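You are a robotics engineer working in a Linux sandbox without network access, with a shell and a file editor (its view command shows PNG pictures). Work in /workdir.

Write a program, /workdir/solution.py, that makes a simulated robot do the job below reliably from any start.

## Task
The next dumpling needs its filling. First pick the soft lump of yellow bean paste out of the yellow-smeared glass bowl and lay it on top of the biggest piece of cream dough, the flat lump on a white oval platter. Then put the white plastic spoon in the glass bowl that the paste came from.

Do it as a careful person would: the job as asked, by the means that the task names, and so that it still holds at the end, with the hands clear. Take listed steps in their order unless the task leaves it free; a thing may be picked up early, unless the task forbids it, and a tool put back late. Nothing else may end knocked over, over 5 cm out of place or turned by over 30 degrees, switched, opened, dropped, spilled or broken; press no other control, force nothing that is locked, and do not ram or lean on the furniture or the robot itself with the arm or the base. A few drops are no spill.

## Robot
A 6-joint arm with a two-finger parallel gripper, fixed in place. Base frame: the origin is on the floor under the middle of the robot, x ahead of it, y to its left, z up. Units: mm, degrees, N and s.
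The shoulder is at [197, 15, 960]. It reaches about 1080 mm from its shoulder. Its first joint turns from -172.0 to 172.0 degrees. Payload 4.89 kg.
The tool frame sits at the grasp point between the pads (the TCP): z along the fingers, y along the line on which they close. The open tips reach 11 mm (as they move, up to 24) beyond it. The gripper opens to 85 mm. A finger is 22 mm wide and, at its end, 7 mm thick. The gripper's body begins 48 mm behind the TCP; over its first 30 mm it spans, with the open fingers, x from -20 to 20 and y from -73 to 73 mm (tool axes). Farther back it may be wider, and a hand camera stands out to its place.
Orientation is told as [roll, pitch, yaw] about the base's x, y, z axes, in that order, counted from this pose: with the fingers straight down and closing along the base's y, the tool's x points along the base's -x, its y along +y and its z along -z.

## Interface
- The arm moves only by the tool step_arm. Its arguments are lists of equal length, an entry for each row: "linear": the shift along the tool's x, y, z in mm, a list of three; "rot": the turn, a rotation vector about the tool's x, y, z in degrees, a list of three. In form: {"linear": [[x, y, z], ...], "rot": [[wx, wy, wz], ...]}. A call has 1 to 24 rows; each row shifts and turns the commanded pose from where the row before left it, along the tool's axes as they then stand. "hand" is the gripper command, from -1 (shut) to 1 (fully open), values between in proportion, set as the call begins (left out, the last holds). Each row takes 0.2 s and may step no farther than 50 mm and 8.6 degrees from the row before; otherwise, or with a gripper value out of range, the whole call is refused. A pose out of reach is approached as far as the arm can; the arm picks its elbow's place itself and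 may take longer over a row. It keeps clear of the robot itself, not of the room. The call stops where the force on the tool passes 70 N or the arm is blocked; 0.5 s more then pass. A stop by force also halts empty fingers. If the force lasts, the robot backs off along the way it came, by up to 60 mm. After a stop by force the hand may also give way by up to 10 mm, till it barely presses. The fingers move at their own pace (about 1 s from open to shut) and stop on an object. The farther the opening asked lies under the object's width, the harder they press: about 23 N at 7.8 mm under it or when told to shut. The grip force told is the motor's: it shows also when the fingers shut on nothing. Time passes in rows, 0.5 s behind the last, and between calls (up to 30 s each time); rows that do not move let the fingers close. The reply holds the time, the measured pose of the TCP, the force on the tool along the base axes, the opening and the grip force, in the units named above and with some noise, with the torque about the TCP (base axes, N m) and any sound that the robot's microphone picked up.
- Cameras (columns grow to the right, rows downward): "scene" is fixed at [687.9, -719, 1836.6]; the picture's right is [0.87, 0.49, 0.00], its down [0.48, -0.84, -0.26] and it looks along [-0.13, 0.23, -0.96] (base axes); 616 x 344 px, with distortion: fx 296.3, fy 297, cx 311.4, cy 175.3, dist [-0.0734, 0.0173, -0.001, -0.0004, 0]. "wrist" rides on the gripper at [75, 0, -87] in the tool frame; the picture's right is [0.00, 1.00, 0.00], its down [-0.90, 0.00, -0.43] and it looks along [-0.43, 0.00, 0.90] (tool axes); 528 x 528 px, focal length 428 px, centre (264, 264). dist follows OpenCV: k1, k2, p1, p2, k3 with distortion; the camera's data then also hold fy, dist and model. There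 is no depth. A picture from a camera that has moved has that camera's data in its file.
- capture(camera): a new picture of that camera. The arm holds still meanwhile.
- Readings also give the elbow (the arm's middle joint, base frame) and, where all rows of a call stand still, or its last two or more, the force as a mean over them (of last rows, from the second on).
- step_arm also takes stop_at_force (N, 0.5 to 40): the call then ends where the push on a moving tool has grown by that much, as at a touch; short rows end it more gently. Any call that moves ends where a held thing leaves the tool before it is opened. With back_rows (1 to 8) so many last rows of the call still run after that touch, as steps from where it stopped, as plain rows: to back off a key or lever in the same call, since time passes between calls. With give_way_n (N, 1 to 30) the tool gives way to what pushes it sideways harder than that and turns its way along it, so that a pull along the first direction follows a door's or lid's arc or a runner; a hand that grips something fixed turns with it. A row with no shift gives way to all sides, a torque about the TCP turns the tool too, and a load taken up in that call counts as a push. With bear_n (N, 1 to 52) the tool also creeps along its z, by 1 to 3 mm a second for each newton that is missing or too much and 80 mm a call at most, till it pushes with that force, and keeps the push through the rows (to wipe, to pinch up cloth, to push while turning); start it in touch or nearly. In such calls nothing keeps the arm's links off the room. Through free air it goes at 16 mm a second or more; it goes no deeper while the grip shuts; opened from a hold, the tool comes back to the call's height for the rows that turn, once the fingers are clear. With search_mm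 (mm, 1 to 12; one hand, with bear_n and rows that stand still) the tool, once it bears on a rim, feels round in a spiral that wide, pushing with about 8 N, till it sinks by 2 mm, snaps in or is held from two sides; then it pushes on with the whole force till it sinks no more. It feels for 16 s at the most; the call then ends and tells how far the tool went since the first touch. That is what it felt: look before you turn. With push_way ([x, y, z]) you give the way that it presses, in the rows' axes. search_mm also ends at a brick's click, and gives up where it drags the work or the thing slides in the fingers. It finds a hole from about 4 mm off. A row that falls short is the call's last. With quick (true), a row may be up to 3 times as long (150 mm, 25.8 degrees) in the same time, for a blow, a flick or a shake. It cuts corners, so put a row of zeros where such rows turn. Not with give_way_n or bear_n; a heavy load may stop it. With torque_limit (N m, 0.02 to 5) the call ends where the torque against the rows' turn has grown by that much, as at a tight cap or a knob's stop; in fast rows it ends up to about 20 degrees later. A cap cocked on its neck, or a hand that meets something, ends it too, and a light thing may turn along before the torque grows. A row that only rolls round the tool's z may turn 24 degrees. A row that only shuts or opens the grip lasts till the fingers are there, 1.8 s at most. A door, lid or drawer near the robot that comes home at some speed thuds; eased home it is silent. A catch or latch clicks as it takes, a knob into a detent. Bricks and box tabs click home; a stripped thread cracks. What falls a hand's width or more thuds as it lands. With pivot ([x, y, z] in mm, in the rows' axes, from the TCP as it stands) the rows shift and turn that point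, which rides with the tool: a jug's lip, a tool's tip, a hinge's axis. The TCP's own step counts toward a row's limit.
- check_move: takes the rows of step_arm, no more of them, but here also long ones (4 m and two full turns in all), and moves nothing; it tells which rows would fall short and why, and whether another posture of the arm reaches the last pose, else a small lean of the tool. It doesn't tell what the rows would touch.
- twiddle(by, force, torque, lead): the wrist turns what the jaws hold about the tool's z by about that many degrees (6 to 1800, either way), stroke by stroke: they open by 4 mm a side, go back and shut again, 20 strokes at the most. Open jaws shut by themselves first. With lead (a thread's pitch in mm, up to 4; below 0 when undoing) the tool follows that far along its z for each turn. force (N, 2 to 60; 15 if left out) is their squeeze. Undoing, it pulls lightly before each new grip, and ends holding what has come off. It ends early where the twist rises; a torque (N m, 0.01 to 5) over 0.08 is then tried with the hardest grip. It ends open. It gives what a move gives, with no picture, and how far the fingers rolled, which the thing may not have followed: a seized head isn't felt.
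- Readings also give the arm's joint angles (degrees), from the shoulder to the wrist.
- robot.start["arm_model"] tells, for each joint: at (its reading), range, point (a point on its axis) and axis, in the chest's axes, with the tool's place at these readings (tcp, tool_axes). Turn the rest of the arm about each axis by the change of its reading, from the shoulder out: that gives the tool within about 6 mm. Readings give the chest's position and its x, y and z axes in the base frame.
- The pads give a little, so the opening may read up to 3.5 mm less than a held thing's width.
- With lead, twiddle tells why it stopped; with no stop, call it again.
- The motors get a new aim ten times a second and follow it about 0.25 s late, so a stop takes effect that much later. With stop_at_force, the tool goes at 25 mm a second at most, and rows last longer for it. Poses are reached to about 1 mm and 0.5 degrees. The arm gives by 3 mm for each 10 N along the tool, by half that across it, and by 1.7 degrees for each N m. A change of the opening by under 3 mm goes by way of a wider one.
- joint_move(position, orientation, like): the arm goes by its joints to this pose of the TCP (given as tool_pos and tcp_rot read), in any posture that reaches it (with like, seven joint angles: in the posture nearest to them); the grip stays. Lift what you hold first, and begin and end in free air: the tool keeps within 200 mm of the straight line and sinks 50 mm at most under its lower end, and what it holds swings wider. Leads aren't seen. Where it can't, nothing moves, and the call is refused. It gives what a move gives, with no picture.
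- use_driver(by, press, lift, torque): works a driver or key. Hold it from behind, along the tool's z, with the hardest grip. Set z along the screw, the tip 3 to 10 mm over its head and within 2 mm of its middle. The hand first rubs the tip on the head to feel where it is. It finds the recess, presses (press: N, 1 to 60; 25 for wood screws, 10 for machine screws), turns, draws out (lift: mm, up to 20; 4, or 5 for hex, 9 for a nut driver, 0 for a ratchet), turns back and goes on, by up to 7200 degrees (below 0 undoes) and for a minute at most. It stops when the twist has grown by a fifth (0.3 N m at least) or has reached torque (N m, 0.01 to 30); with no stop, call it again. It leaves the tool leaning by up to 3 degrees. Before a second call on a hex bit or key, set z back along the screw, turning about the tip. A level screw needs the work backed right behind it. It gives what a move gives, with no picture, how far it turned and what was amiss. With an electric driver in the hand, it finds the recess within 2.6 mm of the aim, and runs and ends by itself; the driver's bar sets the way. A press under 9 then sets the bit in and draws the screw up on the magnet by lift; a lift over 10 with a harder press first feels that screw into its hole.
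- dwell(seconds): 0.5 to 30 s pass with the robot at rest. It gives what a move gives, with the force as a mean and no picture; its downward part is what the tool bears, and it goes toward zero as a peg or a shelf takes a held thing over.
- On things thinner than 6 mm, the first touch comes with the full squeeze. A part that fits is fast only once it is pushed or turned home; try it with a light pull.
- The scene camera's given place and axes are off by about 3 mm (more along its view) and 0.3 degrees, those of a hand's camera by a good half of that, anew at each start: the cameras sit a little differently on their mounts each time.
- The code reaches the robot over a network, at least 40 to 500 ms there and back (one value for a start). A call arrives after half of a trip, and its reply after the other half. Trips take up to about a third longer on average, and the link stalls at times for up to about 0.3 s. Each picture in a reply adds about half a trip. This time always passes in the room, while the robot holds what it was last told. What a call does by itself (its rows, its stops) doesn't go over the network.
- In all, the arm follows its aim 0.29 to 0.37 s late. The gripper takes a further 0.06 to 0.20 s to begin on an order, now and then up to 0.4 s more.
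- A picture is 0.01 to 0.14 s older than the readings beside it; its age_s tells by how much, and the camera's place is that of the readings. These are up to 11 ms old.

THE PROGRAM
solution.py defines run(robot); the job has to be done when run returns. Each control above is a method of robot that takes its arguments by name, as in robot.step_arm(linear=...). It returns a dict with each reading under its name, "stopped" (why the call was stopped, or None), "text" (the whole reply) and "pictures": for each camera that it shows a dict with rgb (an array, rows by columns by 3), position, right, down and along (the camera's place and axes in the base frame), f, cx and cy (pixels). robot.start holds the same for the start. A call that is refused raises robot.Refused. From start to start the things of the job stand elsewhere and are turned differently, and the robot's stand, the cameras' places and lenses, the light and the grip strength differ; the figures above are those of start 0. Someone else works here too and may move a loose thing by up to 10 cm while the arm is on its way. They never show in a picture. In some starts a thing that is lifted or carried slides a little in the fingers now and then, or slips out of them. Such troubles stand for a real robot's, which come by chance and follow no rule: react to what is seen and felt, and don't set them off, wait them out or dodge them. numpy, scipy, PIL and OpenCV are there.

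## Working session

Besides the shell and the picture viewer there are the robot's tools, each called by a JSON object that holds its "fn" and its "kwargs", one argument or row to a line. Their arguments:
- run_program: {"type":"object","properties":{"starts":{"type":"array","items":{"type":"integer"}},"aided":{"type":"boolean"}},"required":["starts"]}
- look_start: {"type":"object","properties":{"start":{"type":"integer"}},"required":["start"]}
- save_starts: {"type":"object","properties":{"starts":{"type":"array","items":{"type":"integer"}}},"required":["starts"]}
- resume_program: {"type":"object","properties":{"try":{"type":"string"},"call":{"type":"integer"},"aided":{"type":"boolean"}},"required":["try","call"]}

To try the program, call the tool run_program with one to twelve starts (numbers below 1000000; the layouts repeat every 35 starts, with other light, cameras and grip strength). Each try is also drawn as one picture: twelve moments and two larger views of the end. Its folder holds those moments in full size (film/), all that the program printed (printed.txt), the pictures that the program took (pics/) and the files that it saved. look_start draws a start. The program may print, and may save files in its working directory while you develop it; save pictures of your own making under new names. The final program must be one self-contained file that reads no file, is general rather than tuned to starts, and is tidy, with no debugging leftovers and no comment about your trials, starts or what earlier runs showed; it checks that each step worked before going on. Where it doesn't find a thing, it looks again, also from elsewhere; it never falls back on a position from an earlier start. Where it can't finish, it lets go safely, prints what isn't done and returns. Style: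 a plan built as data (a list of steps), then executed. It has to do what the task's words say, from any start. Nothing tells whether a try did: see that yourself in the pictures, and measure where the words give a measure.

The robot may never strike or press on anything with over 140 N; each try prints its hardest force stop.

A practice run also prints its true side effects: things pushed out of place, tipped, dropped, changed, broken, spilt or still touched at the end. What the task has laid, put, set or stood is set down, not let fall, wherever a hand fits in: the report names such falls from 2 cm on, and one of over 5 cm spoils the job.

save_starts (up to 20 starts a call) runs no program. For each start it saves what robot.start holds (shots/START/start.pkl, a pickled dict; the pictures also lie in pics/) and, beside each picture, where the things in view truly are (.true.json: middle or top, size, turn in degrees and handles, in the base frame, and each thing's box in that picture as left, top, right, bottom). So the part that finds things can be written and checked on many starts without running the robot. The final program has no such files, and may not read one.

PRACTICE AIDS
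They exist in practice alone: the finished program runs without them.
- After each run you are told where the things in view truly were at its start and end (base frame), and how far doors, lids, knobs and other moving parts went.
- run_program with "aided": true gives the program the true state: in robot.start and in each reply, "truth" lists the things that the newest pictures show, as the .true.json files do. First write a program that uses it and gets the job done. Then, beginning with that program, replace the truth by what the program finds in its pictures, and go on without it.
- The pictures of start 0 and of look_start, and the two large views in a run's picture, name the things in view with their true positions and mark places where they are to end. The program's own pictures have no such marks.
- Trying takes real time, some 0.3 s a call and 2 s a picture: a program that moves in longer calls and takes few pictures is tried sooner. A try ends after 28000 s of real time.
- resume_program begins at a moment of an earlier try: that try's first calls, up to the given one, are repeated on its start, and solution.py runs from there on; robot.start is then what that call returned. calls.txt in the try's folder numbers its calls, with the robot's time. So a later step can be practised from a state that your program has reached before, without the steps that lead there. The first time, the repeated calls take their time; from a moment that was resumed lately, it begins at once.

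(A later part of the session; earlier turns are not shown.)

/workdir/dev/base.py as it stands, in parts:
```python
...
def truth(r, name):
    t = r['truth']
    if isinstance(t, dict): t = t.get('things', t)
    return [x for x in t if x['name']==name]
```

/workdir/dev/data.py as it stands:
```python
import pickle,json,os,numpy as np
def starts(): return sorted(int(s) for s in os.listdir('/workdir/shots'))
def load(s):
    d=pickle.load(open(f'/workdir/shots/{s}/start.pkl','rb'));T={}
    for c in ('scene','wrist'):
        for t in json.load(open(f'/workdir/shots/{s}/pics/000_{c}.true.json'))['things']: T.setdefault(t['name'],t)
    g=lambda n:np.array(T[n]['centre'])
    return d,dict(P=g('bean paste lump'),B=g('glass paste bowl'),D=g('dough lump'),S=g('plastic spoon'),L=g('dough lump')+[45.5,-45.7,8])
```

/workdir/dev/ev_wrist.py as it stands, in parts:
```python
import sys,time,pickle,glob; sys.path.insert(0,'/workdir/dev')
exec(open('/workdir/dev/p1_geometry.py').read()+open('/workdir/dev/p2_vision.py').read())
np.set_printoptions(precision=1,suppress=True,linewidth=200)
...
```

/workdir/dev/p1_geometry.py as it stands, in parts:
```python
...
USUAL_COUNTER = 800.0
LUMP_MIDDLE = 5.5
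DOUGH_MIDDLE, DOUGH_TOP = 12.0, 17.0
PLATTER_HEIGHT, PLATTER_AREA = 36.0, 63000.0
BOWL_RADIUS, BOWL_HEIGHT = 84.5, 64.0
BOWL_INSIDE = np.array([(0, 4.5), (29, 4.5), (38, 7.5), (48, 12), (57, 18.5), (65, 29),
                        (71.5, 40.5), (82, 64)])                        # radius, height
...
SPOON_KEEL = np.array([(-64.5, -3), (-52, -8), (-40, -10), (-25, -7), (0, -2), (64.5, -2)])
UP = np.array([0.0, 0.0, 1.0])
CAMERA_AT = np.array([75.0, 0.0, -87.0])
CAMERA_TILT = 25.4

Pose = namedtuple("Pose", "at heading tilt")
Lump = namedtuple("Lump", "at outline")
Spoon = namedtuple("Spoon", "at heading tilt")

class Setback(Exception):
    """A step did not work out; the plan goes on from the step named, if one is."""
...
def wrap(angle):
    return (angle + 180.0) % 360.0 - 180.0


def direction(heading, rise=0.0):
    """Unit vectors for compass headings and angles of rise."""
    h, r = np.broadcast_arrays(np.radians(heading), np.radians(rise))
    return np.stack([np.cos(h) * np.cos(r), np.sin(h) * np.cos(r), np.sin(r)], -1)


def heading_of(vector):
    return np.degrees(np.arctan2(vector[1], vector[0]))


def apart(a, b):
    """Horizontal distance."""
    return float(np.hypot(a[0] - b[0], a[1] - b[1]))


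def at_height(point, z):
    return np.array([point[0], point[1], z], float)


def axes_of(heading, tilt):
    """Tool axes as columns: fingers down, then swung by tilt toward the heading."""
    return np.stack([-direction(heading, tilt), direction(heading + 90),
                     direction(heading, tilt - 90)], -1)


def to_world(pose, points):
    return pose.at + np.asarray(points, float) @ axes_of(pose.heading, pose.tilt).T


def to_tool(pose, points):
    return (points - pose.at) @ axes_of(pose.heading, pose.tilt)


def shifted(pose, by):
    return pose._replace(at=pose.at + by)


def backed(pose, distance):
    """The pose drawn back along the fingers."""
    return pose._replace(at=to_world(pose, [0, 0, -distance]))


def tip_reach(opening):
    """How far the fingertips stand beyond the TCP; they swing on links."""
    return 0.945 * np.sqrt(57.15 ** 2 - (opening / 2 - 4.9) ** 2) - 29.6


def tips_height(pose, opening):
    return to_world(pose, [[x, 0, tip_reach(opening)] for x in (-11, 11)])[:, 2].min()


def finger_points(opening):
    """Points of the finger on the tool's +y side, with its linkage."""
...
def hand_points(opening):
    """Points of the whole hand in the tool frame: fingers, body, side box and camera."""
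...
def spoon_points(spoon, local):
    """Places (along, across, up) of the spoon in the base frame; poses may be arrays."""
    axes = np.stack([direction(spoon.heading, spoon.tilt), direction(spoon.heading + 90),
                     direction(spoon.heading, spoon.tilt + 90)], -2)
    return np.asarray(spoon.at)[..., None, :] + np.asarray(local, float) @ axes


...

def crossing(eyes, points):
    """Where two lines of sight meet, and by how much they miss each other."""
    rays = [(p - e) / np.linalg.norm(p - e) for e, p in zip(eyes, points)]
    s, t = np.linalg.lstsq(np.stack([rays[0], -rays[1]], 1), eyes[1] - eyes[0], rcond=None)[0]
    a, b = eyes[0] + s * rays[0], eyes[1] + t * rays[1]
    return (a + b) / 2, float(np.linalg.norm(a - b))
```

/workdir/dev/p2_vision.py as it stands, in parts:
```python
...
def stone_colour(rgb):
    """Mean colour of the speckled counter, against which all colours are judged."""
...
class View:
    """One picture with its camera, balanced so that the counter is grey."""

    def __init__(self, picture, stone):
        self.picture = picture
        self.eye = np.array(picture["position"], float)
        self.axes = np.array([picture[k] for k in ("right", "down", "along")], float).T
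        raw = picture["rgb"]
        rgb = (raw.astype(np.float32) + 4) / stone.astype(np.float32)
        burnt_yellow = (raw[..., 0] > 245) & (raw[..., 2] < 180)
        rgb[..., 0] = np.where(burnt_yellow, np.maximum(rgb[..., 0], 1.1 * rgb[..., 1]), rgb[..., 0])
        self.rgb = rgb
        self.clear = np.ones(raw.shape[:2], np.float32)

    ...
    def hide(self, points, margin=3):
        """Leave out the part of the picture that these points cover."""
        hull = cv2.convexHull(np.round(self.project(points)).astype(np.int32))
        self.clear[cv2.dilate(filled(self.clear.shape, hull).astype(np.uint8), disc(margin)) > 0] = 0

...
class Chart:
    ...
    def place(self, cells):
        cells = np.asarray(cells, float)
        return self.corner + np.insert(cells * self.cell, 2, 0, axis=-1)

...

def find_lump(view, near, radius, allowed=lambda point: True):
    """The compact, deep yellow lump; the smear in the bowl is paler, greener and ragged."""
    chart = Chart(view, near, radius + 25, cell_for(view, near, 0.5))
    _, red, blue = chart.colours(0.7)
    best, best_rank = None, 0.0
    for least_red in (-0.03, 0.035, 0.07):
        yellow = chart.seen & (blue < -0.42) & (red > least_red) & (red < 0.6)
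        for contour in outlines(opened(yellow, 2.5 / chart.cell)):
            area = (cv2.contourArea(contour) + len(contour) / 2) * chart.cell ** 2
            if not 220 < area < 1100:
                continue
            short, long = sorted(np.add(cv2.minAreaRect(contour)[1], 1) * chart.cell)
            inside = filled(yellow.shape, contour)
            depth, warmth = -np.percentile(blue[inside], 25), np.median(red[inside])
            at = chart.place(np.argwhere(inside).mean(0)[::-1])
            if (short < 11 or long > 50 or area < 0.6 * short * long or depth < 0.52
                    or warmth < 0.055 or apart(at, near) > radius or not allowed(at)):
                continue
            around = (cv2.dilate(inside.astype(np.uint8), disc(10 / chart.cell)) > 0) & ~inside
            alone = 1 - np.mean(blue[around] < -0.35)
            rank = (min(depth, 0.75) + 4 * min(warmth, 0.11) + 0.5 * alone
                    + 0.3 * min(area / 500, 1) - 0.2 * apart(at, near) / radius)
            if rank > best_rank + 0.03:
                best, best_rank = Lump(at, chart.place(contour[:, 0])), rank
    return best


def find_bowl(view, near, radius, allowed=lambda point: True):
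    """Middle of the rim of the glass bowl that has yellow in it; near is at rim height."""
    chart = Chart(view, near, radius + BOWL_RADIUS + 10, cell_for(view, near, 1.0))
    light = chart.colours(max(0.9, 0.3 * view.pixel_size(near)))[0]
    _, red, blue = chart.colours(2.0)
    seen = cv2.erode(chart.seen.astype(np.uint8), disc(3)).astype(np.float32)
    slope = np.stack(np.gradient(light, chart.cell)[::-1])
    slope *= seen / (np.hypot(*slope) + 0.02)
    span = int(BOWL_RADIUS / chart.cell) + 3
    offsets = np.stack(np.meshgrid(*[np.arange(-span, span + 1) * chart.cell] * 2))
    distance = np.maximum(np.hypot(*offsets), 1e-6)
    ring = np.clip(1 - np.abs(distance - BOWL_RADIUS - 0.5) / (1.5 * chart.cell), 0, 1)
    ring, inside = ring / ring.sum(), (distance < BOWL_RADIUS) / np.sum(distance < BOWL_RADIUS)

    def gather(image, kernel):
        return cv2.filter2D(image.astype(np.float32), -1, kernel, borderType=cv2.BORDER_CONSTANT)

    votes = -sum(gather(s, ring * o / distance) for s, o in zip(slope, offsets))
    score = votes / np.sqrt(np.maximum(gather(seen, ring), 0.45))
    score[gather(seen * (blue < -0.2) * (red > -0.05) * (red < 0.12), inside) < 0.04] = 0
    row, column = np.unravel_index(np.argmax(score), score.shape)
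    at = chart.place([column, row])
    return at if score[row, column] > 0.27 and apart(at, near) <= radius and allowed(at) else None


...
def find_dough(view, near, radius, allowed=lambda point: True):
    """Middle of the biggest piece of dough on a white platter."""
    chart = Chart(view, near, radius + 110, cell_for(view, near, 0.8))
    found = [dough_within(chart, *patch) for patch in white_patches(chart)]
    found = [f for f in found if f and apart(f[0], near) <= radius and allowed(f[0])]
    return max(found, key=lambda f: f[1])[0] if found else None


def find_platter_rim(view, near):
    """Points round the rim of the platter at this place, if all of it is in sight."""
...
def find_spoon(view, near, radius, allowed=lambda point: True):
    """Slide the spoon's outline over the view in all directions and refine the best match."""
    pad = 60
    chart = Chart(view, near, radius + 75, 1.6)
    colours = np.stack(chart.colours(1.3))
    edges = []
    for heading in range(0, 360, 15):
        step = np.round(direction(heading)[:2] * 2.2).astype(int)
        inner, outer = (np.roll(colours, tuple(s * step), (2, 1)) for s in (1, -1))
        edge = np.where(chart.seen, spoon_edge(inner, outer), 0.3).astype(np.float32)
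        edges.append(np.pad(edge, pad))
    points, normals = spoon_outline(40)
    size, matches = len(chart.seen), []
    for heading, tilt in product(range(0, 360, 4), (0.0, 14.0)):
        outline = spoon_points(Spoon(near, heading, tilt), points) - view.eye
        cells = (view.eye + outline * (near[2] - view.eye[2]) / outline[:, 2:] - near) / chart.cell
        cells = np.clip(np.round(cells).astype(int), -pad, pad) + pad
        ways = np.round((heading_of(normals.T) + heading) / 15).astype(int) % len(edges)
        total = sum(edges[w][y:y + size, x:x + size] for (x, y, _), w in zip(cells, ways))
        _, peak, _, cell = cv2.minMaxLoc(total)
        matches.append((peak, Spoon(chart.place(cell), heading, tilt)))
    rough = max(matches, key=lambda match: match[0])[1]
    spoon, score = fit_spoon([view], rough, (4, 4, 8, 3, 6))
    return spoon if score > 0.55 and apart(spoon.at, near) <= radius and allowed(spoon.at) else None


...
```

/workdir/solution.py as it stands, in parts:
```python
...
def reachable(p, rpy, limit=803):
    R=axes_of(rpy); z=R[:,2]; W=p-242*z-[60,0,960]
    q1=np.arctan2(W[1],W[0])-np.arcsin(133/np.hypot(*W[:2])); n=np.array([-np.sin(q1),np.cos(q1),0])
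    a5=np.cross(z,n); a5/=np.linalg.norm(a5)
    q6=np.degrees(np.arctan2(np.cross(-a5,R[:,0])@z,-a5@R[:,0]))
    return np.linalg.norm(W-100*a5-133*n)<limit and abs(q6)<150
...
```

```bash
cd /workdir; python3 - <<'EOF'
import re
g=open('dev/p1_geometry.py').read()
g=g.replace('''Lump = namedtuple("Lump", "at outline")
''','''Patch = namedtuple("Patch", "at outline", defaults=[None])
''')
g=g.replace('''CAMERA_TILT = 25.4
''','''SIGHT = np.array([-0.34, 0.0, 0.94])    # from the hand camera, just past the fingers
''')
g=g.replace('''def crossing(eyes, points):''','''def carried_spoon(pose, grip):
    """The spoon's pose, from the places of its middle and its handle in the tool frame."""
    middle, handle = to_world(pose, grip)
    axis = (handle - middle) / np.linalg.norm(handle - middle)
    return Spoon(middle, heading_of(axis), np.degrees(np.arcsin(axis[2])))


def resting_place(spoon):
    """Where the middle of a spoon, so turned, lies in the bowl, counted from the bowl's foot."""
    along, up = SPOON_KEEL.T
    slides = np.arange(-20.0, 31.0)[:, None] * direction(spoon.heading)
    keel = spoon_points(spoon._replace(at=slides), np.stack([along, 0 * along, up], 1))
    lifts = np.max(np.interp(np.linalg.norm(keel[..., :2], axis=-1), *BOWL_INSIDE.T)
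                   - keel[..., 2], axis=1)
    return slides[np.argmin(lifts)] + lifts.min() * UP


def bowl_wall(rim):
    """Points of the wall of the bowl that has the middle of its rim here."""
    radii = np.linspace(48, BOWL_INSIDE[-1, 0], 18)
    return np.concatenate([rim + (radius + 1.5) * direction(np.arange(0, 360, 2.0))
                           + (np.interp(radius, *BOWL_INSIDE.T) - BOWL_HEIGHT) * UP
                           for radius in radii])


def crossing(eyes, points):''')
open('dev/p1_geometry.py','w').write(g)

v=open('dev/p2_vision.py').read()
v=v.replace(", allowed=lambda point: True","")
v=v.replace("depth < 0.52\n                    or warmth < 0.055 or apart(at, near) > radius or not allowed(at)):","depth < 0.48\n                    or warmth < 0.045 or apart(at, near) > radius):")
v=v.replace("short < 11","short < 9").replace("Lump(at,","Patch(at,")
v=v.replace('''def find_bowl(view, near, radius):
    """Middle of the rim of the glass bowl that has yellow in it; near is at rim height."""''','''def find_rims(view, near, radius):
    """Middles of the bowls' rims, each with the share of yellow inside; near is at rim height."""''')
v=v.replace('''    score[gather(seen * (blue < -0.2) * (red > -0.05) * (red < 0.12), inside) < 0.04] = 0
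    row, column = np.unravel_index(np.argmax(score), score.shape)
    at = chart.place([column, row])
    return at if score[row, column] > 0.27 and apart(at, near) <= radius and allowed(at) else None
''','''    yellow = gather(seen * (blue < -0.2) * (red > -0.05) * (red < 0.12), inside)
    rims = []
    while score.max() > 0.27:
        cell = cv2.minMaxLoc(score)[3]
        rims.append((chart.place(cell), yellow[cell[::-1]]))
        cv2.circle(score, cell, int(1.7 * BOWL_RADIUS / chart.cell), 0, -1)
    return [rim for rim in rims if apart(rim[0], near) <= radius]


def find_bowl(view, near, radius):
    """The glass bowl that is smeared with yellow."""
    at, yellow = max(find_rims(view, near, radius), key=lambda rim: rim[1], default=(None, 0))
    return Patch(at) if yellow > 0.02 else None
''')
v=v.replace(" and allowed(f[0])]","]").replace("return max(found, key=lambda f: f[1])[0] if found else None","return Patch(max(found, key=lambda f: f[1])[0]) if found else None")
v=v.replace(" and allowed(spoon.at) else None"," else None")
v=v.replace('''    def __init__(self, picture, stone):
        self.picture = picture
        self.eye = np.array(picture["position"], float)''','''    def __init__(self, picture, stone, correction=0.0):
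        self.picture = picture
        self.eye = np.array(picture["position"], float) + correction''')
v=v.rstrip()+'''


Thing = namedtuple("Thing", "name find height")
PASTE = Thing("bean paste", find_lump, LUMP_MIDDLE)
DOUGH = Thing("big piece of dough", find_dough, DOUGH_MIDDLE)
BOWL = Thing("paste bowl", find_bowl, BOWL_HEIGHT)
SPOON = Thing("spoon", find_spoon, 20.0)


'''
open('dev/p2_vision.py','w').write(v)
EOF
cat > dev/p3_arm.py <<'EOF'
# ---------------------------------------------------------------- moving

class Arm:
    """The arm and its gripper, commanded in the base frame."""

    def __init__(self, robot):
        self.robot = robot
        model = robot.start["arm_model"]
        joints, across = np.array(model["point"]), np.array(model["axis"][1])
        in_plane = joints - np.outer(joints @ across, across)
        self.base = np.array(robot.start["chest position"]) + joints[0]
        self.span = np.linalg.norm(in_plane[[3, 4]] - in_plane[[1, 3]], axis=1).sum()
        self.offset = (joints[5] - joints[0]) @ across
        self.wrist_link = np.linalg.norm(joints[6] - joints[5])
        self.hand_length = np.linalg.norm(model["tcp"] - joints[6])
        self.reading = robot.start
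        self.take_bearings()

    @property
    def pose(self):
        _, pitch, yaw = self.reading["tcp_rot"]
        return Pose(np.array(self.reading["tool_pos"], float), yaw, -pitch)

    @property
    def opening(self):
        return self.reading["grip_width"]

    def take_bearings(self):
        """After a stop the rows count from where the tool is, not from where it was sent."""
        turn = Rotation.from_euler("xyz", self.reading["tcp_rot"], degrees=True)
        self.aim, self.aim_axes = self.pose, turn.as_matrix() @ axes_of(0, 0)

    def outward(self, point):
        return heading_of(point - self.base)

    def reaches(self, pose):
        """Whether the elbow and the last joint stay short of their limits."""
        x, _, z = axes_of(pose.heading, pose.tilt).T
        wrist = pose.at - self.hand_length * z - self.base
        if np.hypot(*wrist[:2]) < 2 * self.offset:
            return False
        across = direction(heading_of(wrist) + np.degrees(np.arccos(self.offset / np.hypot(*wrist[:2]))))
        link = np.cross(across, z) / np.linalg.norm(np.cross(across, z))
        stretch = np.linalg.norm(wrist + self.wrist_link * link - self.offset * across)
        return stretch < self.span - 12 and link @ x > np.cos(np.radians(150))

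    def line_to(self, goal, step):
        """Poses along the straight way, turning so that the wrist does not wind up."""
        ends = [[*p.at, self.outward(p.at) + wrap(p.heading - self.outward(p.at)), p.tilt]
                for p in (self.aim, goal)]
        change = np.subtract(*ends)
        count = int(max(np.linalg.norm(change[:3]) / step, np.linalg.norm(change[3:]) / 7)) + 1
        return [Pose(row[:3], *row[3:]) for row in np.linspace(*ends, count + 1)[1:]]

    def send(self, goal, step, **options):
        """Go straight to the goal; returns why the arm stopped short, if it did."""
        poses = self.line_to(goal, step) + [goal, goal]
        for first in range(0, len(poses), 24):
            linear, rot = [], []
            for pose in poses[first:first + 24]:
                axes = axes_of(pose.heading, pose.tilt)
                turn = Rotation.from_matrix(self.aim_axes.T @ axes)
                linear.append(((pose.at - self.aim.at) @ self.aim_axes).tolist())
                rot.append(turn.as_rotvec(degrees=True).tolist())
                self.aim, self.aim_axes = pose, axes
            try:
                self.reading = self.robot.step_arm(linear=linear, rot=rot, **options)
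            except self.robot.Refused as refusal:
                self.take_bearings()
                raise Setback(f"a move was refused ({refusal})") from refusal
            if self.reading["stopped"]:
                self.take_bearings()
                return self.reading["stopped"]
        miss = np.linalg.norm(self.pose.at - goal.at)
        if miss > 4:
            self.take_bearings()
        if miss > 10:
            raise Setback("the arm fell short of its aim")
        return None

    def move(self, goal, step=35.0, **options):
        """A move on which nothing is to be met."""
        stopped = self.send(goal, step, **options)
        if stopped:
            raise Setback(f"the arm was stopped ({stopped})")

    def feel(self, goal, force, step=3.0):
        """Go on gently until a touch; returns whether there was one."""
        return bool(self.send(goal, step, stop_at_force=force))

    def set_opening(self, opening):
        self.reading = self.robot.step_arm(linear=[[0, 0, 0]], rot=[[0, 0, 0]],
                                           hand=float(np.clip(opening / 42.5 - 1, -1, 1)))

    def close_softly(self, opening):
        """Close by the smallest steps that the gripper takes, so as not to mash what is soft."""
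        for count in reversed(range(int((self.opening - opening) / 3.3))):
            self.set_opening(opening + 3.3 * count)


EOF
cat > dev/p4_job.py <<'EOF'
# ---------------------------------------------------------------- the job

HIGH_LOOK, LOW_LOOK = 300.0, 170.0      # from the hand camera to what it looks at
FREE_HEIGHT = 120.0                     # of the fingertips, when the empty hand travels
MARGIN = 12.0                           # wished for between the hand and the dishes
SPOON_GRIP, SPOON_OPENING, SPOON_REST_TILT = 8.0, 28.0, 13.0

Option = namedtuple("Option", "cost pose opening grip", defaults=[None])


class Job:
    """What is known of the room, and the steps of the job."""

    def __init__(self, robot):
        self.robot, self.arm = robot, Arm(robot)
        self.counter = USUAL_COUNTER
        self.stone = {}
        self.scene_correction = np.zeros(3)
        self.places = {}
        self.rims, self.platter_rim = [], np.empty((0, 3))
        self.taken = None               # the option by which the thing in the hand was gripped
        self.grip = None                # where that thing is in the tool frame
        self.tried = []                 # poses that were tried for the step in hand
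        self.squeeze = 0.84             # opening on the paste, as a share of its width

    # ---- looking

    def view_of(self, camera, picture=None):
        picture = picture or self.robot.capture(camera=camera)["pictures"][camera]
        if camera not in self.stone:
            self.stone[camera] = stone_colour(picture["rgb"])
        if camera == "scene":
            return View(picture, self.stone[camera], self.scene_correction)
        view = View(picture, self.stone[camera])
        for side in (1, -1):
            view.hide(to_world(self.arm.pose, finger_points(self.arm.opening) * [1, side, 1]))
        return view

    def look_pose(self, target, distance, side=0.0):
        for tilt in range(-5, 46, 3):
            pose = Pose(np.zeros(3), self.arm.outward(target), tilt)
            pose = shifted(pose, target - to_world(pose, CAMERA_AT + [0, side, 0] + distance * SIGHT))
            if self.arm.reaches(pose):
                return pose
        return None

    def look(self, target, distance=HIGH_LOOK, side=0.0):
        pose = self.look_pose(target, distance, side)
        if pose is None:
            raise Setback("the place to look at is out of reach")
        self.arm.move(pose, 25.0 if self.taken else 40.0)
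        return self.view_of("wrist")

    def expected(self, thing):
        """Where the thing was last seen; failing that, amid the others or the fixed picture."""
        if thing in self.places:
            return self.places[thing]
        picture = self.robot.start["pictures"]["scene"]
        eye, along = np.array(picture["position"]), np.array(picture["along"])
        middle = self.places.get(DOUGH, eye + along * (self.counter - eye[2]) / along[2])
        return at_height(middle, self.counter + thing.height)

    def spot(self, thing, view, near, radius):
        """Look for the thing in this view and note its place."""
        found = thing.find(view, near, radius)
        if found:
            self.places[thing] = found.at
        return found

    def spot_in_scene(self, thing, scene):
        near = at_height(self.expected(thing), self.counter + thing.height)
        return self.spot(thing, scene, near, 260 if thing is SPOON else 750)

    def search(self, thing):
        """Look for a missing thing from above and from all round, with both cameras."""
        middle = at_height(self.expected(thing), self.counter + thing.height)
        for shift in [0 * UP, *(160 * direction(np.arange(0, 360, 60)))]:
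            if self.look_pose(middle + shift, HIGH_LOOK):
                self.rise(FREE_HEIGHT)
                if (self.spot(thing, self.look(middle + shift), middle + shift, 150)
                        or self.spot_in_scene(thing, self.view_of("scene"))):
                    return
        raise Setback(f"the {thing.name} is not to be seen")

    def locate(self, thing, distance=HIGH_LOOK):
        """Bring the thing into the middle of the hand camera's view; returns it and the view."""
        if thing not in self.places:
            self.search(thing)
        for side in (0, 30, -30, 0):
            aim = self.places[thing]
            view = self.look(aim, distance, side)
            found = self.spot(thing, view, aim, 120)
            if found and apart(found.at, aim) < 30:
                return found, view
            if not found:
                self.search(thing)
        raise Setback(f"the {thing.name} cannot be seen clearly")

    def note_dishes(self, scene):
        """Places of the bowls and of the platter's rim, which the hand has to keep clear of."""
        self.spot_in_scene(BOWL, scene)
        rims = [at for at, _ in find_rims(
            scene, at_height(self.expected(PASTE), self.counter + BOWL_HEIGHT), 450)]
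        self.rims = rims + [old for old in self.rims if all(apart(old, at) > 110 for at in rims)]
        rim = find_platter_rim(scene, at_height(self.expected(DOUGH), self.counter + PLATTER_HEIGHT))
        self.platter_rim = self.platter_rim if rim is None else rim

    # ---- choosing and making moves

    def room_along(self, poses, opening):
        """The least distance between the hand and the dishes over these poses."""
        dishes = cKDTree(np.concatenate([self.platter_rim, *map(bowl_wall, self.rims)]))
        hand = hand_points(opening)
        points = np.concatenate([to_world(pose, hand) for pose in poses])
        return dishes.query(points, distance_upper_bound=MARGIN)[0].min()

    def choose(self, options):
        """The cheapest option in reach, counting want of room and likeness to failed tries."""
        best, least = None, np.inf
        for option in sorted(options, key=lambda option: option.cost):
            pose, cost = option.pose, option.cost
            if cost >= least:
                break
            way = [backed(pose, distance) for distance in (0, 15, 30, 50, 80)]
            if not all(map(self.arm.reaches, way + [shifted(pose, 60 * UP)])):
                continue
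            room = min(self.room_along(way, option.opening), MARGIN)
            cost += 8 * (MARGIN - room) + sum(
                40 for old in self.tried if apart(old.at, pose.at) < 30
                and abs(wrap(old.heading - pose.heading)) < 45 and abs(old.tilt - pose.tilt) < 12)
            if room > 3 and cost < least:
                best, least = option, cost
        if best is None:
            raise Setback("there is no way to get the hand there")
        return best

    def raised(self, pose, height):
        """The pose drawn back along the fingers till their tips are so high over the counter."""
        lack = self.counter + height - tips_height(pose, self.arm.opening)
        return backed(pose, max(lack, 0) / np.cos(np.radians(pose.tilt)))

    def rise(self, height, step=20.0):
        goal = self.raised(self.arm.aim, height)
        if np.linalg.norm(goal.at - self.arm.aim.at) > 2:
            self.arm.move(goal, step)

    def approach(self, option, distance):
        """Come down along the fingers, ready to stop at a touch, to that far from the grip."""
        hover = backed(option.pose, distance)
        self.arm.set_opening(option.opening)
        self.arm.move(self.raised(hover, FREE_HEIGHT))
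        if self.arm.feel(hover, 4.0, 5.0):
            self.tried.append(option.pose)
            raise Setback("something is in the hand's way")

    def lower(self, pose, force, overshoot):
        """Go on to the pose and past it until a touch; returns how far above it that came."""
        touched = (self.arm.feel(shifted(pose, 12 * UP), force + 1, 5.0)
                   or self.arm.feel(shifted(pose, -overshoot * UP), force, 2.0))
        return self.arm.pose.at[2] - pose.at[2] if touched else None

    def release(self, opening):
        self.arm.set_opening(opening)
        self.taken = None
        self.rise(FREE_HEIGHT, 15.0)

    def lost(self, thing, resume):
        self.places[thing] = at_height(self.arm.pose.at, self.counter + thing.height)
        return Setback(f"the {thing.name} is not in the hand", resume)

    # ---- the steps

    def survey(self):
        """Measure the counter's height and take everything's place from the fixed camera."""
        scene = self.view_of("scene", self.robot.start["pictures"]["scene"])
        if not self.spot_in_scene(PASTE, scene):
            self.spot_in_scene(DOUGH, scene)
        middle = at_height(self.expected(PASTE), self.counter)
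        views = [self.look(middle, HIGH_LOOK + 30, side) for side in (-40, 40)]
        self.counter = counter_height(views, middle) or self.counter
        for thing in (PASTE, DOUGH, SPOON):
            self.spot_in_scene(thing, scene)
        self.note_dishes(scene)

    def pinches(self, lump):
        """Ways to pinch the lump: across it or, where room is short, by its ends."""
        def width(heading):
            return np.ptp(lump.outline @ direction(heading + 90))

        axis = min(range(0, 180, 3), key=width)
        for quarter, skew, tilt in product(range(4), range(-20, 21, 10), range(-30, 31, 5)):
            heading, grip = axis + 90 * quarter + skew, self.squeeze * width(axis + 90 * quarter)
            tips = lump.at + 11 * np.sin(np.radians(tilt)) * direction(heading)
            pose = backed(Pose(tips, heading, tilt), tip_reach(grip))
            pose = shifted(pose, (lump.at[2] - LUMP_MIDDLE - tips_height(pose, grip)) * UP)
            cost = (25 * (quarter % 2) + 0.6 * abs(skew) + abs(tilt)
                    + 0.03 * abs(wrap(heading - self.arm.outward(lump.at))))
            yield Option(cost, pose, width(heading) + 11, grip)

    def check_paste_held(self):
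        lump = find_lump(self.view_of("wrist"), to_world(self.arm.pose, self.grip), 16)
        if not lump:
            raise self.lost(PASTE, "pick paste")
        self.grip = to_tool(self.arm.pose, lump.at)

    def pick_paste(self):
        self.rise(FREE_HEIGHT)
        lump, view = self.locate(PASTE)
        other_view = self.look(lump.at, side=70)
        other = find_lump(other_view, lump.at, 25)
        if not other:
            raise Setback("the paste has moved")
        at, miss = crossing([view.eye, other_view.eye], [lump.at, other.at])
        if miss > 5 or not -12 < at[2] - self.counter < 45:
            raise Setback("the two views of the paste disagree")
        self.taken, self.places[PASTE] = None, at
        twin = find_lump(self.view_of("scene"), at, 20)
        if twin:
            self.scene_correction = self.scene_correction + at - twin.at
        self.note_dishes(self.view_of("scene"))

        option = self.choose(self.pinches(Patch(at, lump.outline)))
        self.approach(option, 60)
        lump = find_lump(self.view_of("wrist"), at, 10)
        if not lump:
            raise Setback("the paste has moved")
        pose = shifted(option.pose, lump.at - at)
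        touch = 60 if self.arm.feel(backed(pose, 15), 3.0, 5.0) else self.lower(pose, 2.5, 12)
        if touch is None or touch > 11:
            self.tried.append(pose)
            raise Setback("the fingertips did not come down beside the paste")
        floor = tips_height(self.arm.pose, self.arm.opening)
        if abs(floor - self.counter) < 7 and at[2] - self.counter < LUMP_MIDDLE + 3:
            self.counter = floor
        self.arm.move(shifted(self.arm.aim, (floor + 1.2 - tips_height(self.arm.aim, option.grip)) * UP))
        self.taken = option._replace(pose=self.arm.aim)
        self.grip = to_tool(self.arm.pose, at_height(lump.at, floor + LUMP_MIDDLE))
        self.arm.close_softly(option.grip)
        try:
            self.rise(BOWL_HEIGHT + 14, 10.0)
            self.check_paste_held()
        except Setback:
            self.squeeze = max(self.squeeze - 0.06, 0.66)
            raise

    def lay_paste(self):
        self.rise(BOWL_HEIGHT, 10.0)
        self.check_paste_held()
        dough, _ = self.locate(DOUGH, LOW_LOOK)
        self.check_paste_held()
        options = []
        for turn in range(-150, 151, 15):
            pose = Pose(np.zeros(3), self.arm.pose.heading + turn, self.taken.pose.tilt)
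            lift = self.counter + DOUGH_TOP + 1.7 - tips_height(pose, self.arm.opening)
            pose = shifted(pose, at_height(dough.at - to_world(pose, self.grip), lift))
            options.append(Option(0.1 * abs(turn), pose, self.arm.opening + 9))
        option = self.choose(options)
        self.arm.move(shifted(option.pose, 40 * UP), 15.0)
        touch = self.lower(option.pose, 1.5, 0)
        if touch is not None and touch > 12:
            raise Setback("the paste met something above the dough")
        self.places[PASTE] = at_height(dough.at, self.counter + DOUGH_TOP + LUMP_MIDDLE)
        self.release(option.opening)

    def check_paste(self):
        self.rise(FREE_HEIGHT)
        lump, view = self.locate(PASTE)
        dough = self.spot(DOUGH, view, self.places[DOUGH], 120) or self.locate(DOUGH)[0]
        if apart(lump.at, dough.at) > 14:
            raise Setback("the paste does not lie on the dough", "pick paste")

    def spoon_grips(self, spoon):
        """Ways to grip the handle, best leaning as the hand will have to at the bowl."""
        bowl = at_height(self.expected(BOWL), self.counter + 115)
        outward = self.arm.outward(bowl)
        needed = next((tilt for tilt in range(14, 27, 2) if self.arm.reaches(
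            Pose(bowl + 12 * direction(outward), outward, tilt))), 28)
        point = spoon_points(spoon, [[SPOON_GRIP, 0, 2]])[0]
        for flip, lean in product((1, -1), range(-20, 21, 2)):
            pose = Pose(point, spoon.heading + 90 - 90 * flip, flip * spoon.tilt + lean)
            cost = abs(flip * SPOON_REST_TILT + lean - needed)
            yield Option(cost, backed(pose, tip_reach(SPOON_OPENING) - 8), SPOON_OPENING)

    def check_spoon_held(self):
        if self.arm.opening < 3:
            self.taken = None
            raise self.lost(SPOON, "pick spoon")

    def pick_spoon(self):
        self.rise(FREE_HEIGHT)
        self.arm.set_opening(SPOON_OPENING)
        spoon, view = self.locate(SPOON)
        views = [view, self.look(spoon.at, side=-70)]
        spoon, score = fit_spoon(views, spoon._replace(tilt=7.0), (3, 3, 10, 2, 10))
        if score < 0.55:
            raise Setback("the two views of the spoon disagree")
        self.places[SPOON] = spoon.at
        self.note_dishes(self.view_of("scene"))

        option = self.choose(self.spoon_grips(spoon))
        self.approach(option, 65)
        nearer, score = fit_spoon([self.view_of("wrist")], spoon, (3, 3, 2, 2, 2))
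        if score < 0.55:
            raise Setback("the spoon has moved")
        pose = shifted(option.pose, nearer.at - spoon.at)
        if self.arm.feel(backed(pose, 14), 3.0, 5.0):
            self.tried.append(pose)
            raise Setback("the fingertips did not come down beside the handle")
        if self.arm.feel(backed(pose, -9), 2.5, 2.0):
            self.arm.move(backed(self.arm.aim, 2))
        self.arm.set_opening(0)
        if not 4 < self.arm.opening < 15:
            self.release(SPOON_OPENING)
            raise Setback("the fingers did not close on the handle")
        self.taken = option._replace(pose=self.arm.aim)
        self.grip = to_tool(self.arm.pose, spoon_points(nearer, [[0, 0, 0], [50, 0, 0]]))
        self.grip[:, 1] = 0
        self.arm.move(shifted(self.arm.aim, 3 * direction(spoon.heading) + 15 * UP), 6.0)
        self.rise(BOWL_HEIGHT + 30)
        self.check_spoon_held()

    def put_spoon(self):
        self.check_spoon_held()
        self.rise(BOWL_HEIGHT + 30)
        self.spot_in_scene(BOWL, self.view_of("scene"))
        bowl, view = self.locate(BOWL, LOW_LOOK + 10)
        self.check_spoon_held()
        self.rims = [bowl.at] + [at for at in self.rims if apart(at, bowl.at) > 110]
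        spoon, score = fit_spoon([view], carried_spoon(self.arm.pose, self.grip), (6, 6, 3, 1, 2))
        if score > 0.5:
            self.grip = to_tool(self.arm.pose, spoon_points(spoon, [[0, 0, 0], [50, 0, 0]]))

        options = []
        for turn, tilt in product(range(-135, 136, 15), range(-30, 43, 2)):
            pose = Pose(np.zeros(3), self.arm.outward(bowl.at) + turn, tilt)
            spoon = carried_spoon(pose, self.grip)
            if -6 < spoon.tilt < 28:
                middle = at_height(bowl.at, self.counter) + resting_place(spoon)
                cost = abs(spoon.tilt - SPOON_REST_TILT) + 0.5 * abs(tilt) + 0.1 * abs(turn)
                options.append(Option(cost, shifted(pose, middle - spoon.at), 22.0))
        option = self.choose(options)
        self.arm.move(shifted(option.pose, 60 * UP), 15.0)
        touch = self.lower(option.pose, 1.5, 14)
        self.check_spoon_held()
        if touch is None or touch > 20:
            self.arm.move(shifted(option.pose, 60 * UP), 15.0)
            raise Setback("the spoon did not come to rest in the bowl")
        self.places[SPOON] = carried_spoon(self.arm.pose, self.grip).at
        self.release(option.opening)

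    def check_spoon(self):
        self.rise(FREE_HEIGHT)
        spoon, view = self.locate(SPOON)
        bowl = self.spot(BOWL, view, self.places[BOWL], 120) or self.locate(BOWL)[0]
        if apart(spoon.at, bowl.at) > 35:
            raise Setback("the spoon does not lie in the bowl", "pick spoon")

    def leave_safely(self):
        """Set down what may be in the hand where it was taken, and draw the hand clear."""
        self.rise(FREE_HEIGHT)
        if self.taken:
            self.arm.move(self.raised(self.taken.pose, FREE_HEIGHT), 25.0)
            self.arm.feel(self.taken.pose, 1.5)
            self.release(self.taken.opening)


Step = namedtuple("Step", "name action goal tries")
PLAN = [
    Step("survey", Job.survey, "find the things", 3),
    Step("pick paste", Job.pick_paste, "pick up the bean paste", 6),
    Step("lay paste", Job.lay_paste, "lay it on the biggest piece of dough", 8),
    Step("check paste", Job.check_paste, "see that it lies there", 3),
    Step("pick spoon", Job.pick_spoon, "pick up the spoon", 6),
    Step("put spoon", Job.put_spoon, "put it in the paste bowl", 8),
    Step("check spoon", Job.check_spoon, "see that it lies there", 3),
    Step("check again", Job.check_paste, "see that the paste has stayed on the dough", 3),
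]


def run(robot):
    job = Job(robot)
    names = [step.name for step in PLAN]
    failures = dict.fromkeys(names, 0)
    index = 0
    while index < len(PLAN):
        step = PLAN[index]
        try:
            step.action(job)
            index += 1
        except Setback as setback:
            print(f"{step.name}: {setback}")
            failures[step.name] += 1
            index = names.index(setback.resume or step.name)
            if failures[step.name] >= step.tries:
                break
    if index == len(PLAN):
        print("Done: the paste lies on the dough and the spoon in the paste bowl.")
        return
    try:
        job.leave_safely()
    except Setback as setback:
        print(f"leaving: {setback}")
    print("Not done: " + "; ".join(step.goal for step in PLAN[index:]))
EOF
cat > dev/harness.py <<'EOF'


# ---- practice harness (not part of the final program)
import pickle as _pk, time as _tm, sys as _sys, traceback as _tb, builtins as _bi
_dbg=open('debug.txt','w'); _LOG=[]
np.set_printoptions(precision=1,suppress=True,linewidth=200)
def _d(*a): _bi.print(*a,file=_dbg,flush=True)
def print(*a): _bi.print(*a); _d('PRINT',*a)
def _stack(): return '/'.join(f.name for f in _tb.extract_stack()[:-2] if f.name in vars(Job) or f.name in vars(Arm))
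class _Robot:
    def __init__(s,r): s.r=r; s.start=r.start; s.Refused=r.Refused; s.last=r.start; s.truth={}; s.n=0; s.note(r.start)
    def note(s,r):
        for t in r.get('truth') or []:
            n=t['name']
            if n in('bean paste lump','dough lump','plastic spoon','glass paste bowl'):
                if n not in s.truth or np.linalg.norm(np.subtract(t['centre'],s.truth[n]['centre']))>2: _d('      TRUE',n,t['centre'],t.get('yaw'),t.get('tilt'))
                s.truth[n]=t
    def step_arm(s,**k):
        r=s.r.step_arm(**k); s.last=r; s.n+=1
        _d(s.n,f"t={r['time_s']}",_stack(),len(k['linear']),{a:round(b,2) for a,b in k.items() if a not in('linear','rot')},r['tool_pos'],r['tcp_rot'],'w',r['grip_width'],r['grip_force'],'F',r['force'],r['stopped'] or '',[l for l in r['text'].split('\n') if 'sound' in l.lower()] or '')
        return r
    def capture(s,camera):
        r=s.r.capture(camera=camera); s.n+=1; _d(s.n,'PIC',len(_LOG),camera,_stack()); s.note(r)
        _LOG.append(dict(tag=_stack().split('/')[0],cam=camera,pic=r['pictures'][camera],truth=dict(s.truth),width=s.last['grip_width'],p=s.last['tool_pos'],rpy=s.last['tcp_rot']))
        return r
def _wrap(f,show):
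    def g(*a,**k):
        r=f(*a,**k); _d('      ',f.__name__,show(a,r)); return r
    g.__name__=f.__name__; return g
_at=lambda r: None if r is None else (r.at,)+tuple(round(float(x),1) for x in r[1:] if x is not None and np.ndim(x)==0)
find_lump=_wrap(find_lump,lambda a,r:(a[1],a[2],'->',_at(r),None if r is None else np.array(cv2.minAreaRect(r.outline[:,:2].astype(np.float32))[1])))
fit_spoon=_wrap(fit_spoon,lambda a,r:(len(a[0]),_at(r[0]),round(r[1],2)))
counter_height=_wrap(counter_height,lambda a,r:r)
crossing=_wrap(crossing,lambda a,r:r)
find_rims=_wrap(find_rims,lambda a,r:[(x[:2],round(float(y),3)) for x,y in r])
Job.spot=_wrap(Job.spot,lambda a,r:(a[1].name,a[3],a[4],'->',_at(r)))
Job.choose=_wrap(Job.choose,lambda a,r:(round(r.cost,1),_at(r.pose),round(r.opening,1),r.grip,'room',round(a[0].room_along([r.pose],r.opening),1),'counter',round(a[0].counter,1)))
Job.lower=_wrap(Job.lower,lambda a,r:r)
_run=run
def run(robot):
    try: _run(_Robot(robot))
    finally: _pk.dump(_LOG,open('log.pkl','wb'))
EOF
cat > dev/build.sh <<'EOF'
#!/bin/bash
cd /workdir; cat dev/p1_geometry.py <(printf '\n') dev/p2_vision.py dev/p3_arm.py dev/p4_job.py > dev/final.py
if [ "$1" = final ]; then cp dev/final.py solution.py; else cat dev/final.py dev/harness.py "$@" > solution.py; fi
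python3 -m py_compile solution.py && wc -l solution.py
EOF
chmod +x dev/build.sh; tail -c 200 dev/p1_geometry.py | cat -A | tail -4; dev/build.sh; python3 -m pyflakes dev/final.py 2>&1 | head
python3 - <<'EOF'
import sys; sys.path.insert(0,'/workdir/dev')
import final as F, numpy as np, aided
from data import load
class R: start=load(0)[0]
a=F.Arm(R); print(a.span,a.offset,a.wrist_link,a.hand_length,a.base)
rng=np.random.default_rng(0);bad=0;n=0
for i in range(3000):
    p=np.array([rng.uniform(400,900),rng.uniform(-900,0),rng.uniform(820,1050)]);h=rng.uniform(-180,180);t=rng.uniform(-30,40)
    x,y=a.reaches(F.Pose(p,h,t)),aided.reachable(p,[0,-t,h],805); bad+=x!=y; n+=x
print(bad,n)
EOF
```

```text
    a, b = eyes[0] + s * rays[0], eyes[1] + t * rays[1]$
    return (a + b) / 2, float(np.linalg.norm(a - b))$
$
$
1015 solution.py
python3.13: No module named pyflakes
816.9671093072501 133.94669000000002 141.3956152078274 142.0 [ 6.000e+01 -1.000e-01  9.599e+02]
233 1907
```

```bash
cd /workdir; python3 - <<'EOF'
s=open('dev/p3_arm.py').read()
s=s.replace('''        joints, across = np.array(model["point"]), np.array(model["axis"][1])
        in_plane = joints - np.outer(joints @ across, across)
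''','''        joints, axes = np.array(model["point"]), np.array(model["axis"])
        in_plane = joints - np.outer(joints @ axes[1], axes[1])
''')
s=s.replace('''        self.offset = (joints[5] - joints[0]) @ across
        self.wrist_link = np.linalg.norm(joints[6] - joints[5])
        self.hand_length = np.linalg.norm(model["tcp"] - joints[6])
''','''        self.offset = (joints[5] - joints[0]) @ axes[1]
        self.wrist_link = abs((joints[6] - joints[5]) @ axes[5])
        self.hand_length = abs((model["tcp"] - joints[5]) @ axes[6])
''')
s=s.replace('''        if np.hypot(*wrist[:2]) < 2 * self.offset:
            return False
        across = direction(heading_of(wrist) + np.degrees(np.arccos(self.offset / np.hypot(*wrist[:2]))))
''','''        radius = np.hypot(*wrist[:2])
        if radius < 2 * self.offset:
            return False
        across = direction(heading_of(wrist) + np.degrees(np.arccos(self.offset / radius)))
''')
open('dev/p3_arm.py','w').write(s)
EOF
sed -i 's/ <(printf .\\n.)//' dev/build.sh; dev/build.sh
python3 - <<'EOF'
import sys; sys.path.insert(0,'/workdir/dev')
import final as F, numpy as np, aided
from data import load
class R: start=load(0)[0]
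a=F.Arm(R); print(a.span,a.offset,a.wrist_link,a.hand_length,a.base)
rng=np.random.default_rng(0);bad=0;n=0
for i in range(3000):
    p=np.array([rng.uniform(400,900),rng.uniform(-900,0),rng.uniform(820,1050)]);h=rng.uniform(-180,180);t=rng.uniform(-30,40)
    x,y=a.reaches(F.Pose(p,h,t)),aided.reachable(p,[0,-t,h],805); bad+=x!=y; n+=x
print(bad,n)
EOF
```

```text
1015 solution.py
816.9671093072501 133.94669000000002 99.95841999999998 242.00994 [ 6.000e+01 -1.000e-01  9.599e+02]
3 1689
```

{"fn": "run_program", "kwargs": {
  "starts": [0,12,16],
  "aided": true
}}

```text
start 0: the program ran to its end; ended at 82 s after 40 calls; force stops 0; side effects: none; picture: runs/013_start0/film.png
truly, at the start (base frame, mm): bean paste lump middle [671.0, -560.0, 805.0]; dough lump middle [677.0, -277.0, 810.0]; plastic spoon middle [788.0, -298.0, 823.0], turned -174.0 degrees; glass paste bowl middle [624.0, -753.0, 832.0], turned -28.0 degrees; leaf shred middle [512.0, -459.0, 801.0]; leaf shred middle [518.0, -468.0, 801.0]
truly, at the end (base frame, mm): bean paste lump middle [671.0, -560.0, 805.0]; dough lump middle [677.0, -277.0, 810.0]; plastic spoon middle [788.0, -298.0, 823.0], turned -174.0 degrees; glass paste bowl middle [624.0, -753.0, 832.0], turned -28.0 degrees; untied leaf parcel middle [739.0, -410.0, 811.0]; untied leaf parcel middle [771.0, -380.0, 810.0]; glass oil bowl middle [921.0, -579.0, 832.0], turned -135.0 degrees; oval platter middle [723.0, -323.0, 818.0], turned -151.0 degrees; dough piece middle [713.0, -298.0, 811.0]; dough piece middle [706.0, -280.0, 811.0]; leaf shred middle [978.0, -546.0, 801.0]; banana leaf middle [974.0, -712.0, 801.0]; dinner plate middle [297.0, -820.0, 812.0], turned -135.0 degrees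; rice bowl middle [978.0, -452.0, 826.0], turned -135.0 degrees; bean tub lid middle [499.0, -1015.0, 897.0], turned -135.0 degrees; banana leaf middle [992.0, -726.0, 808.0]
truly, parts that move: top island drawer unit drawer slides from 0 (shut) to 475 (open) mm: 0 at the start, 0 to 0 on the way, 0 at the end
pick paste: there is no way to get the hand there
pick paste: there is no way to get the hand there
pick paste: there is no way to get the hand there
pick paste: there is no way to get the hand there
pick paste: there is no way to get the hand there
pick paste: there is no way to get the hand there
Not done: pick up the bean paste; lay it on the biggest piece of dough; see that it lies there; pick up the spoon; put it in the paste bowl; see that it lies there; see that the paste has stayed on the dough

start 12: the program ran to its end; ended at 195 s after 111 calls; force stops 0; side effects: none; picture: runs/013_start12/film.png
truly, at the start (base frame, mm): bean paste lump middle [706.0, -595.0, 805.0]; dough lump middle [712.0, -313.0, 810.0]; plastic spoon middle [824.0, -334.0, 823.0], turned -174.0 degrees; glass paste bowl middle [619.0, -658.0, 832.0], turned -3.0 degrees; leaf shred middle [547.0, -494.0, 801.0]; leaf shred middle [553.0, -503.0, 801.0]
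truly, at the end (base frame, mm): bean paste lump middle [708.0, -314.0, 821.0]; dough lump middle [712.0, -313.0, 810.0]; plastic spoon middle [824.0, -334.0, 823.0], turned -174.0 degrees; glass paste bowl middle [618.0, -658.0, 832.0], turned -3.0 degrees; dough piece middle [741.0, -316.0, 811.0]; dough piece middle [749.0, -334.0, 811.0]; oval platter middle [758.0, -358.0, 818.0], turned -151.0 degrees; untied leaf parcel middle [806.0, -416.0, 810.0]; untied leaf parcel middle [775.0, -445.0, 811.0]; tie offcut middle [1030.0, -215.0, 814.0]; tied leaf parcel middle [1054.0, -221.0, 810.0]; tied leaf parcel middle [1064.0, -253.0, 813.0]; leaf tie middle [1083.0, -296.0, 817.0]; tie offcut middle [1066.0, -189.0, 812.0]; tied leaf parcel middle [1091.0, -224.0, 810.0]; rice bowl middle [1013.0, -487.0, 826.0], turned -135.0 degrees
truly, parts that move: top island drawer unit drawer slides from 0 (shut) to 475 (open) mm: 0 at the start, 0 to 0 on the way, 0 at the end
pick paste: the arm fell short of its aim
pick paste: the arm fell short of its aim
pick paste: the fingertips did not come down beside the paste
pick paste: the fingertips did not come down beside the paste
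pick spoon: there is no way to get the hand there
pick spoon: there is no way to get the hand there
pick spoon: there is no way to get the hand there
pick spoon: there is no way to get the hand there
pick spoon: there is no way to get the hand there
pick spoon: there is no way to get the hand there
Not done: pick up the spoon; put it in the paste bowl; see that it lies there; see that the paste has stayed on the dough

start 16: the program ran to its end; ended at 110 s after 71 calls; force stops 0; side effects: none; picture: runs/013_start16/film.png
truly, at the start (base frame, mm): bean paste lump middle [741.0, -560.0, 805.0]; dough lump middle [748.0, -277.0, 810.0]; plastic spoon middle [859.0, -298.0, 823.0], turned -174.0 degrees; glass paste bowl middle [704.0, -759.0, 832.0], turned -56.0 degrees; dinner plate middle [368.0, -820.0, 812.0], turned -135.0 degrees
truly, at the end (base frame, mm): bean paste lump middle [744.0, -279.0, 821.0]; dough lump middle [748.0, -277.0, 810.0]; plastic spoon middle [859.0, -298.0, 823.0], turned -174.0 degrees; glass paste bowl middle [704.0, -759.0, 832.0], turned -56.0 degrees; dough piece middle [776.0, -280.0, 811.0]; dough piece middle [784.0, -298.0, 811.0]; oval platter middle [793.0, -323.0, 818.0], turned -150.0 degrees; untied leaf parcel middle [842.0, -380.0, 810.0]; untied leaf parcel middle [810.0, -410.0, 811.0]; tie offcut middle [1065.0, -179.0, 814.0]; tied leaf parcel middle [1089.0, -185.0, 810.0]; tie offcut middle [1102.0, -153.0, 812.0]; leaf tie middle [1119.0, -260.0, 817.0]; rice bowl middle [1049.0, -452.0, 826.0], turned -135.0 degrees; oval platter middle [1178.0, -228.0, 818.0], turned -113.0 degrees; glass oil bowl middle [992.0, -579.0, 832.0], turned -135.0 degrees
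truly, parts that move: top island drawer unit drawer slides from 0 (shut) to 475 (open) mm: 0 at the start, 0 to 0 on the way, 0 at the end
pick spoon: there is no way to get the hand there
pick spoon: there is no way to get the hand there
pick spoon: there is no way to get the hand there
pick spoon: there is no way to get the hand there
pick spoon: there is no way to get the hand there
pick spoon: there is no way to get the hand there
Not done: pick up the spoon; put it in the paste bowl; see that it lies there; see that the paste has stayed on the dough
```

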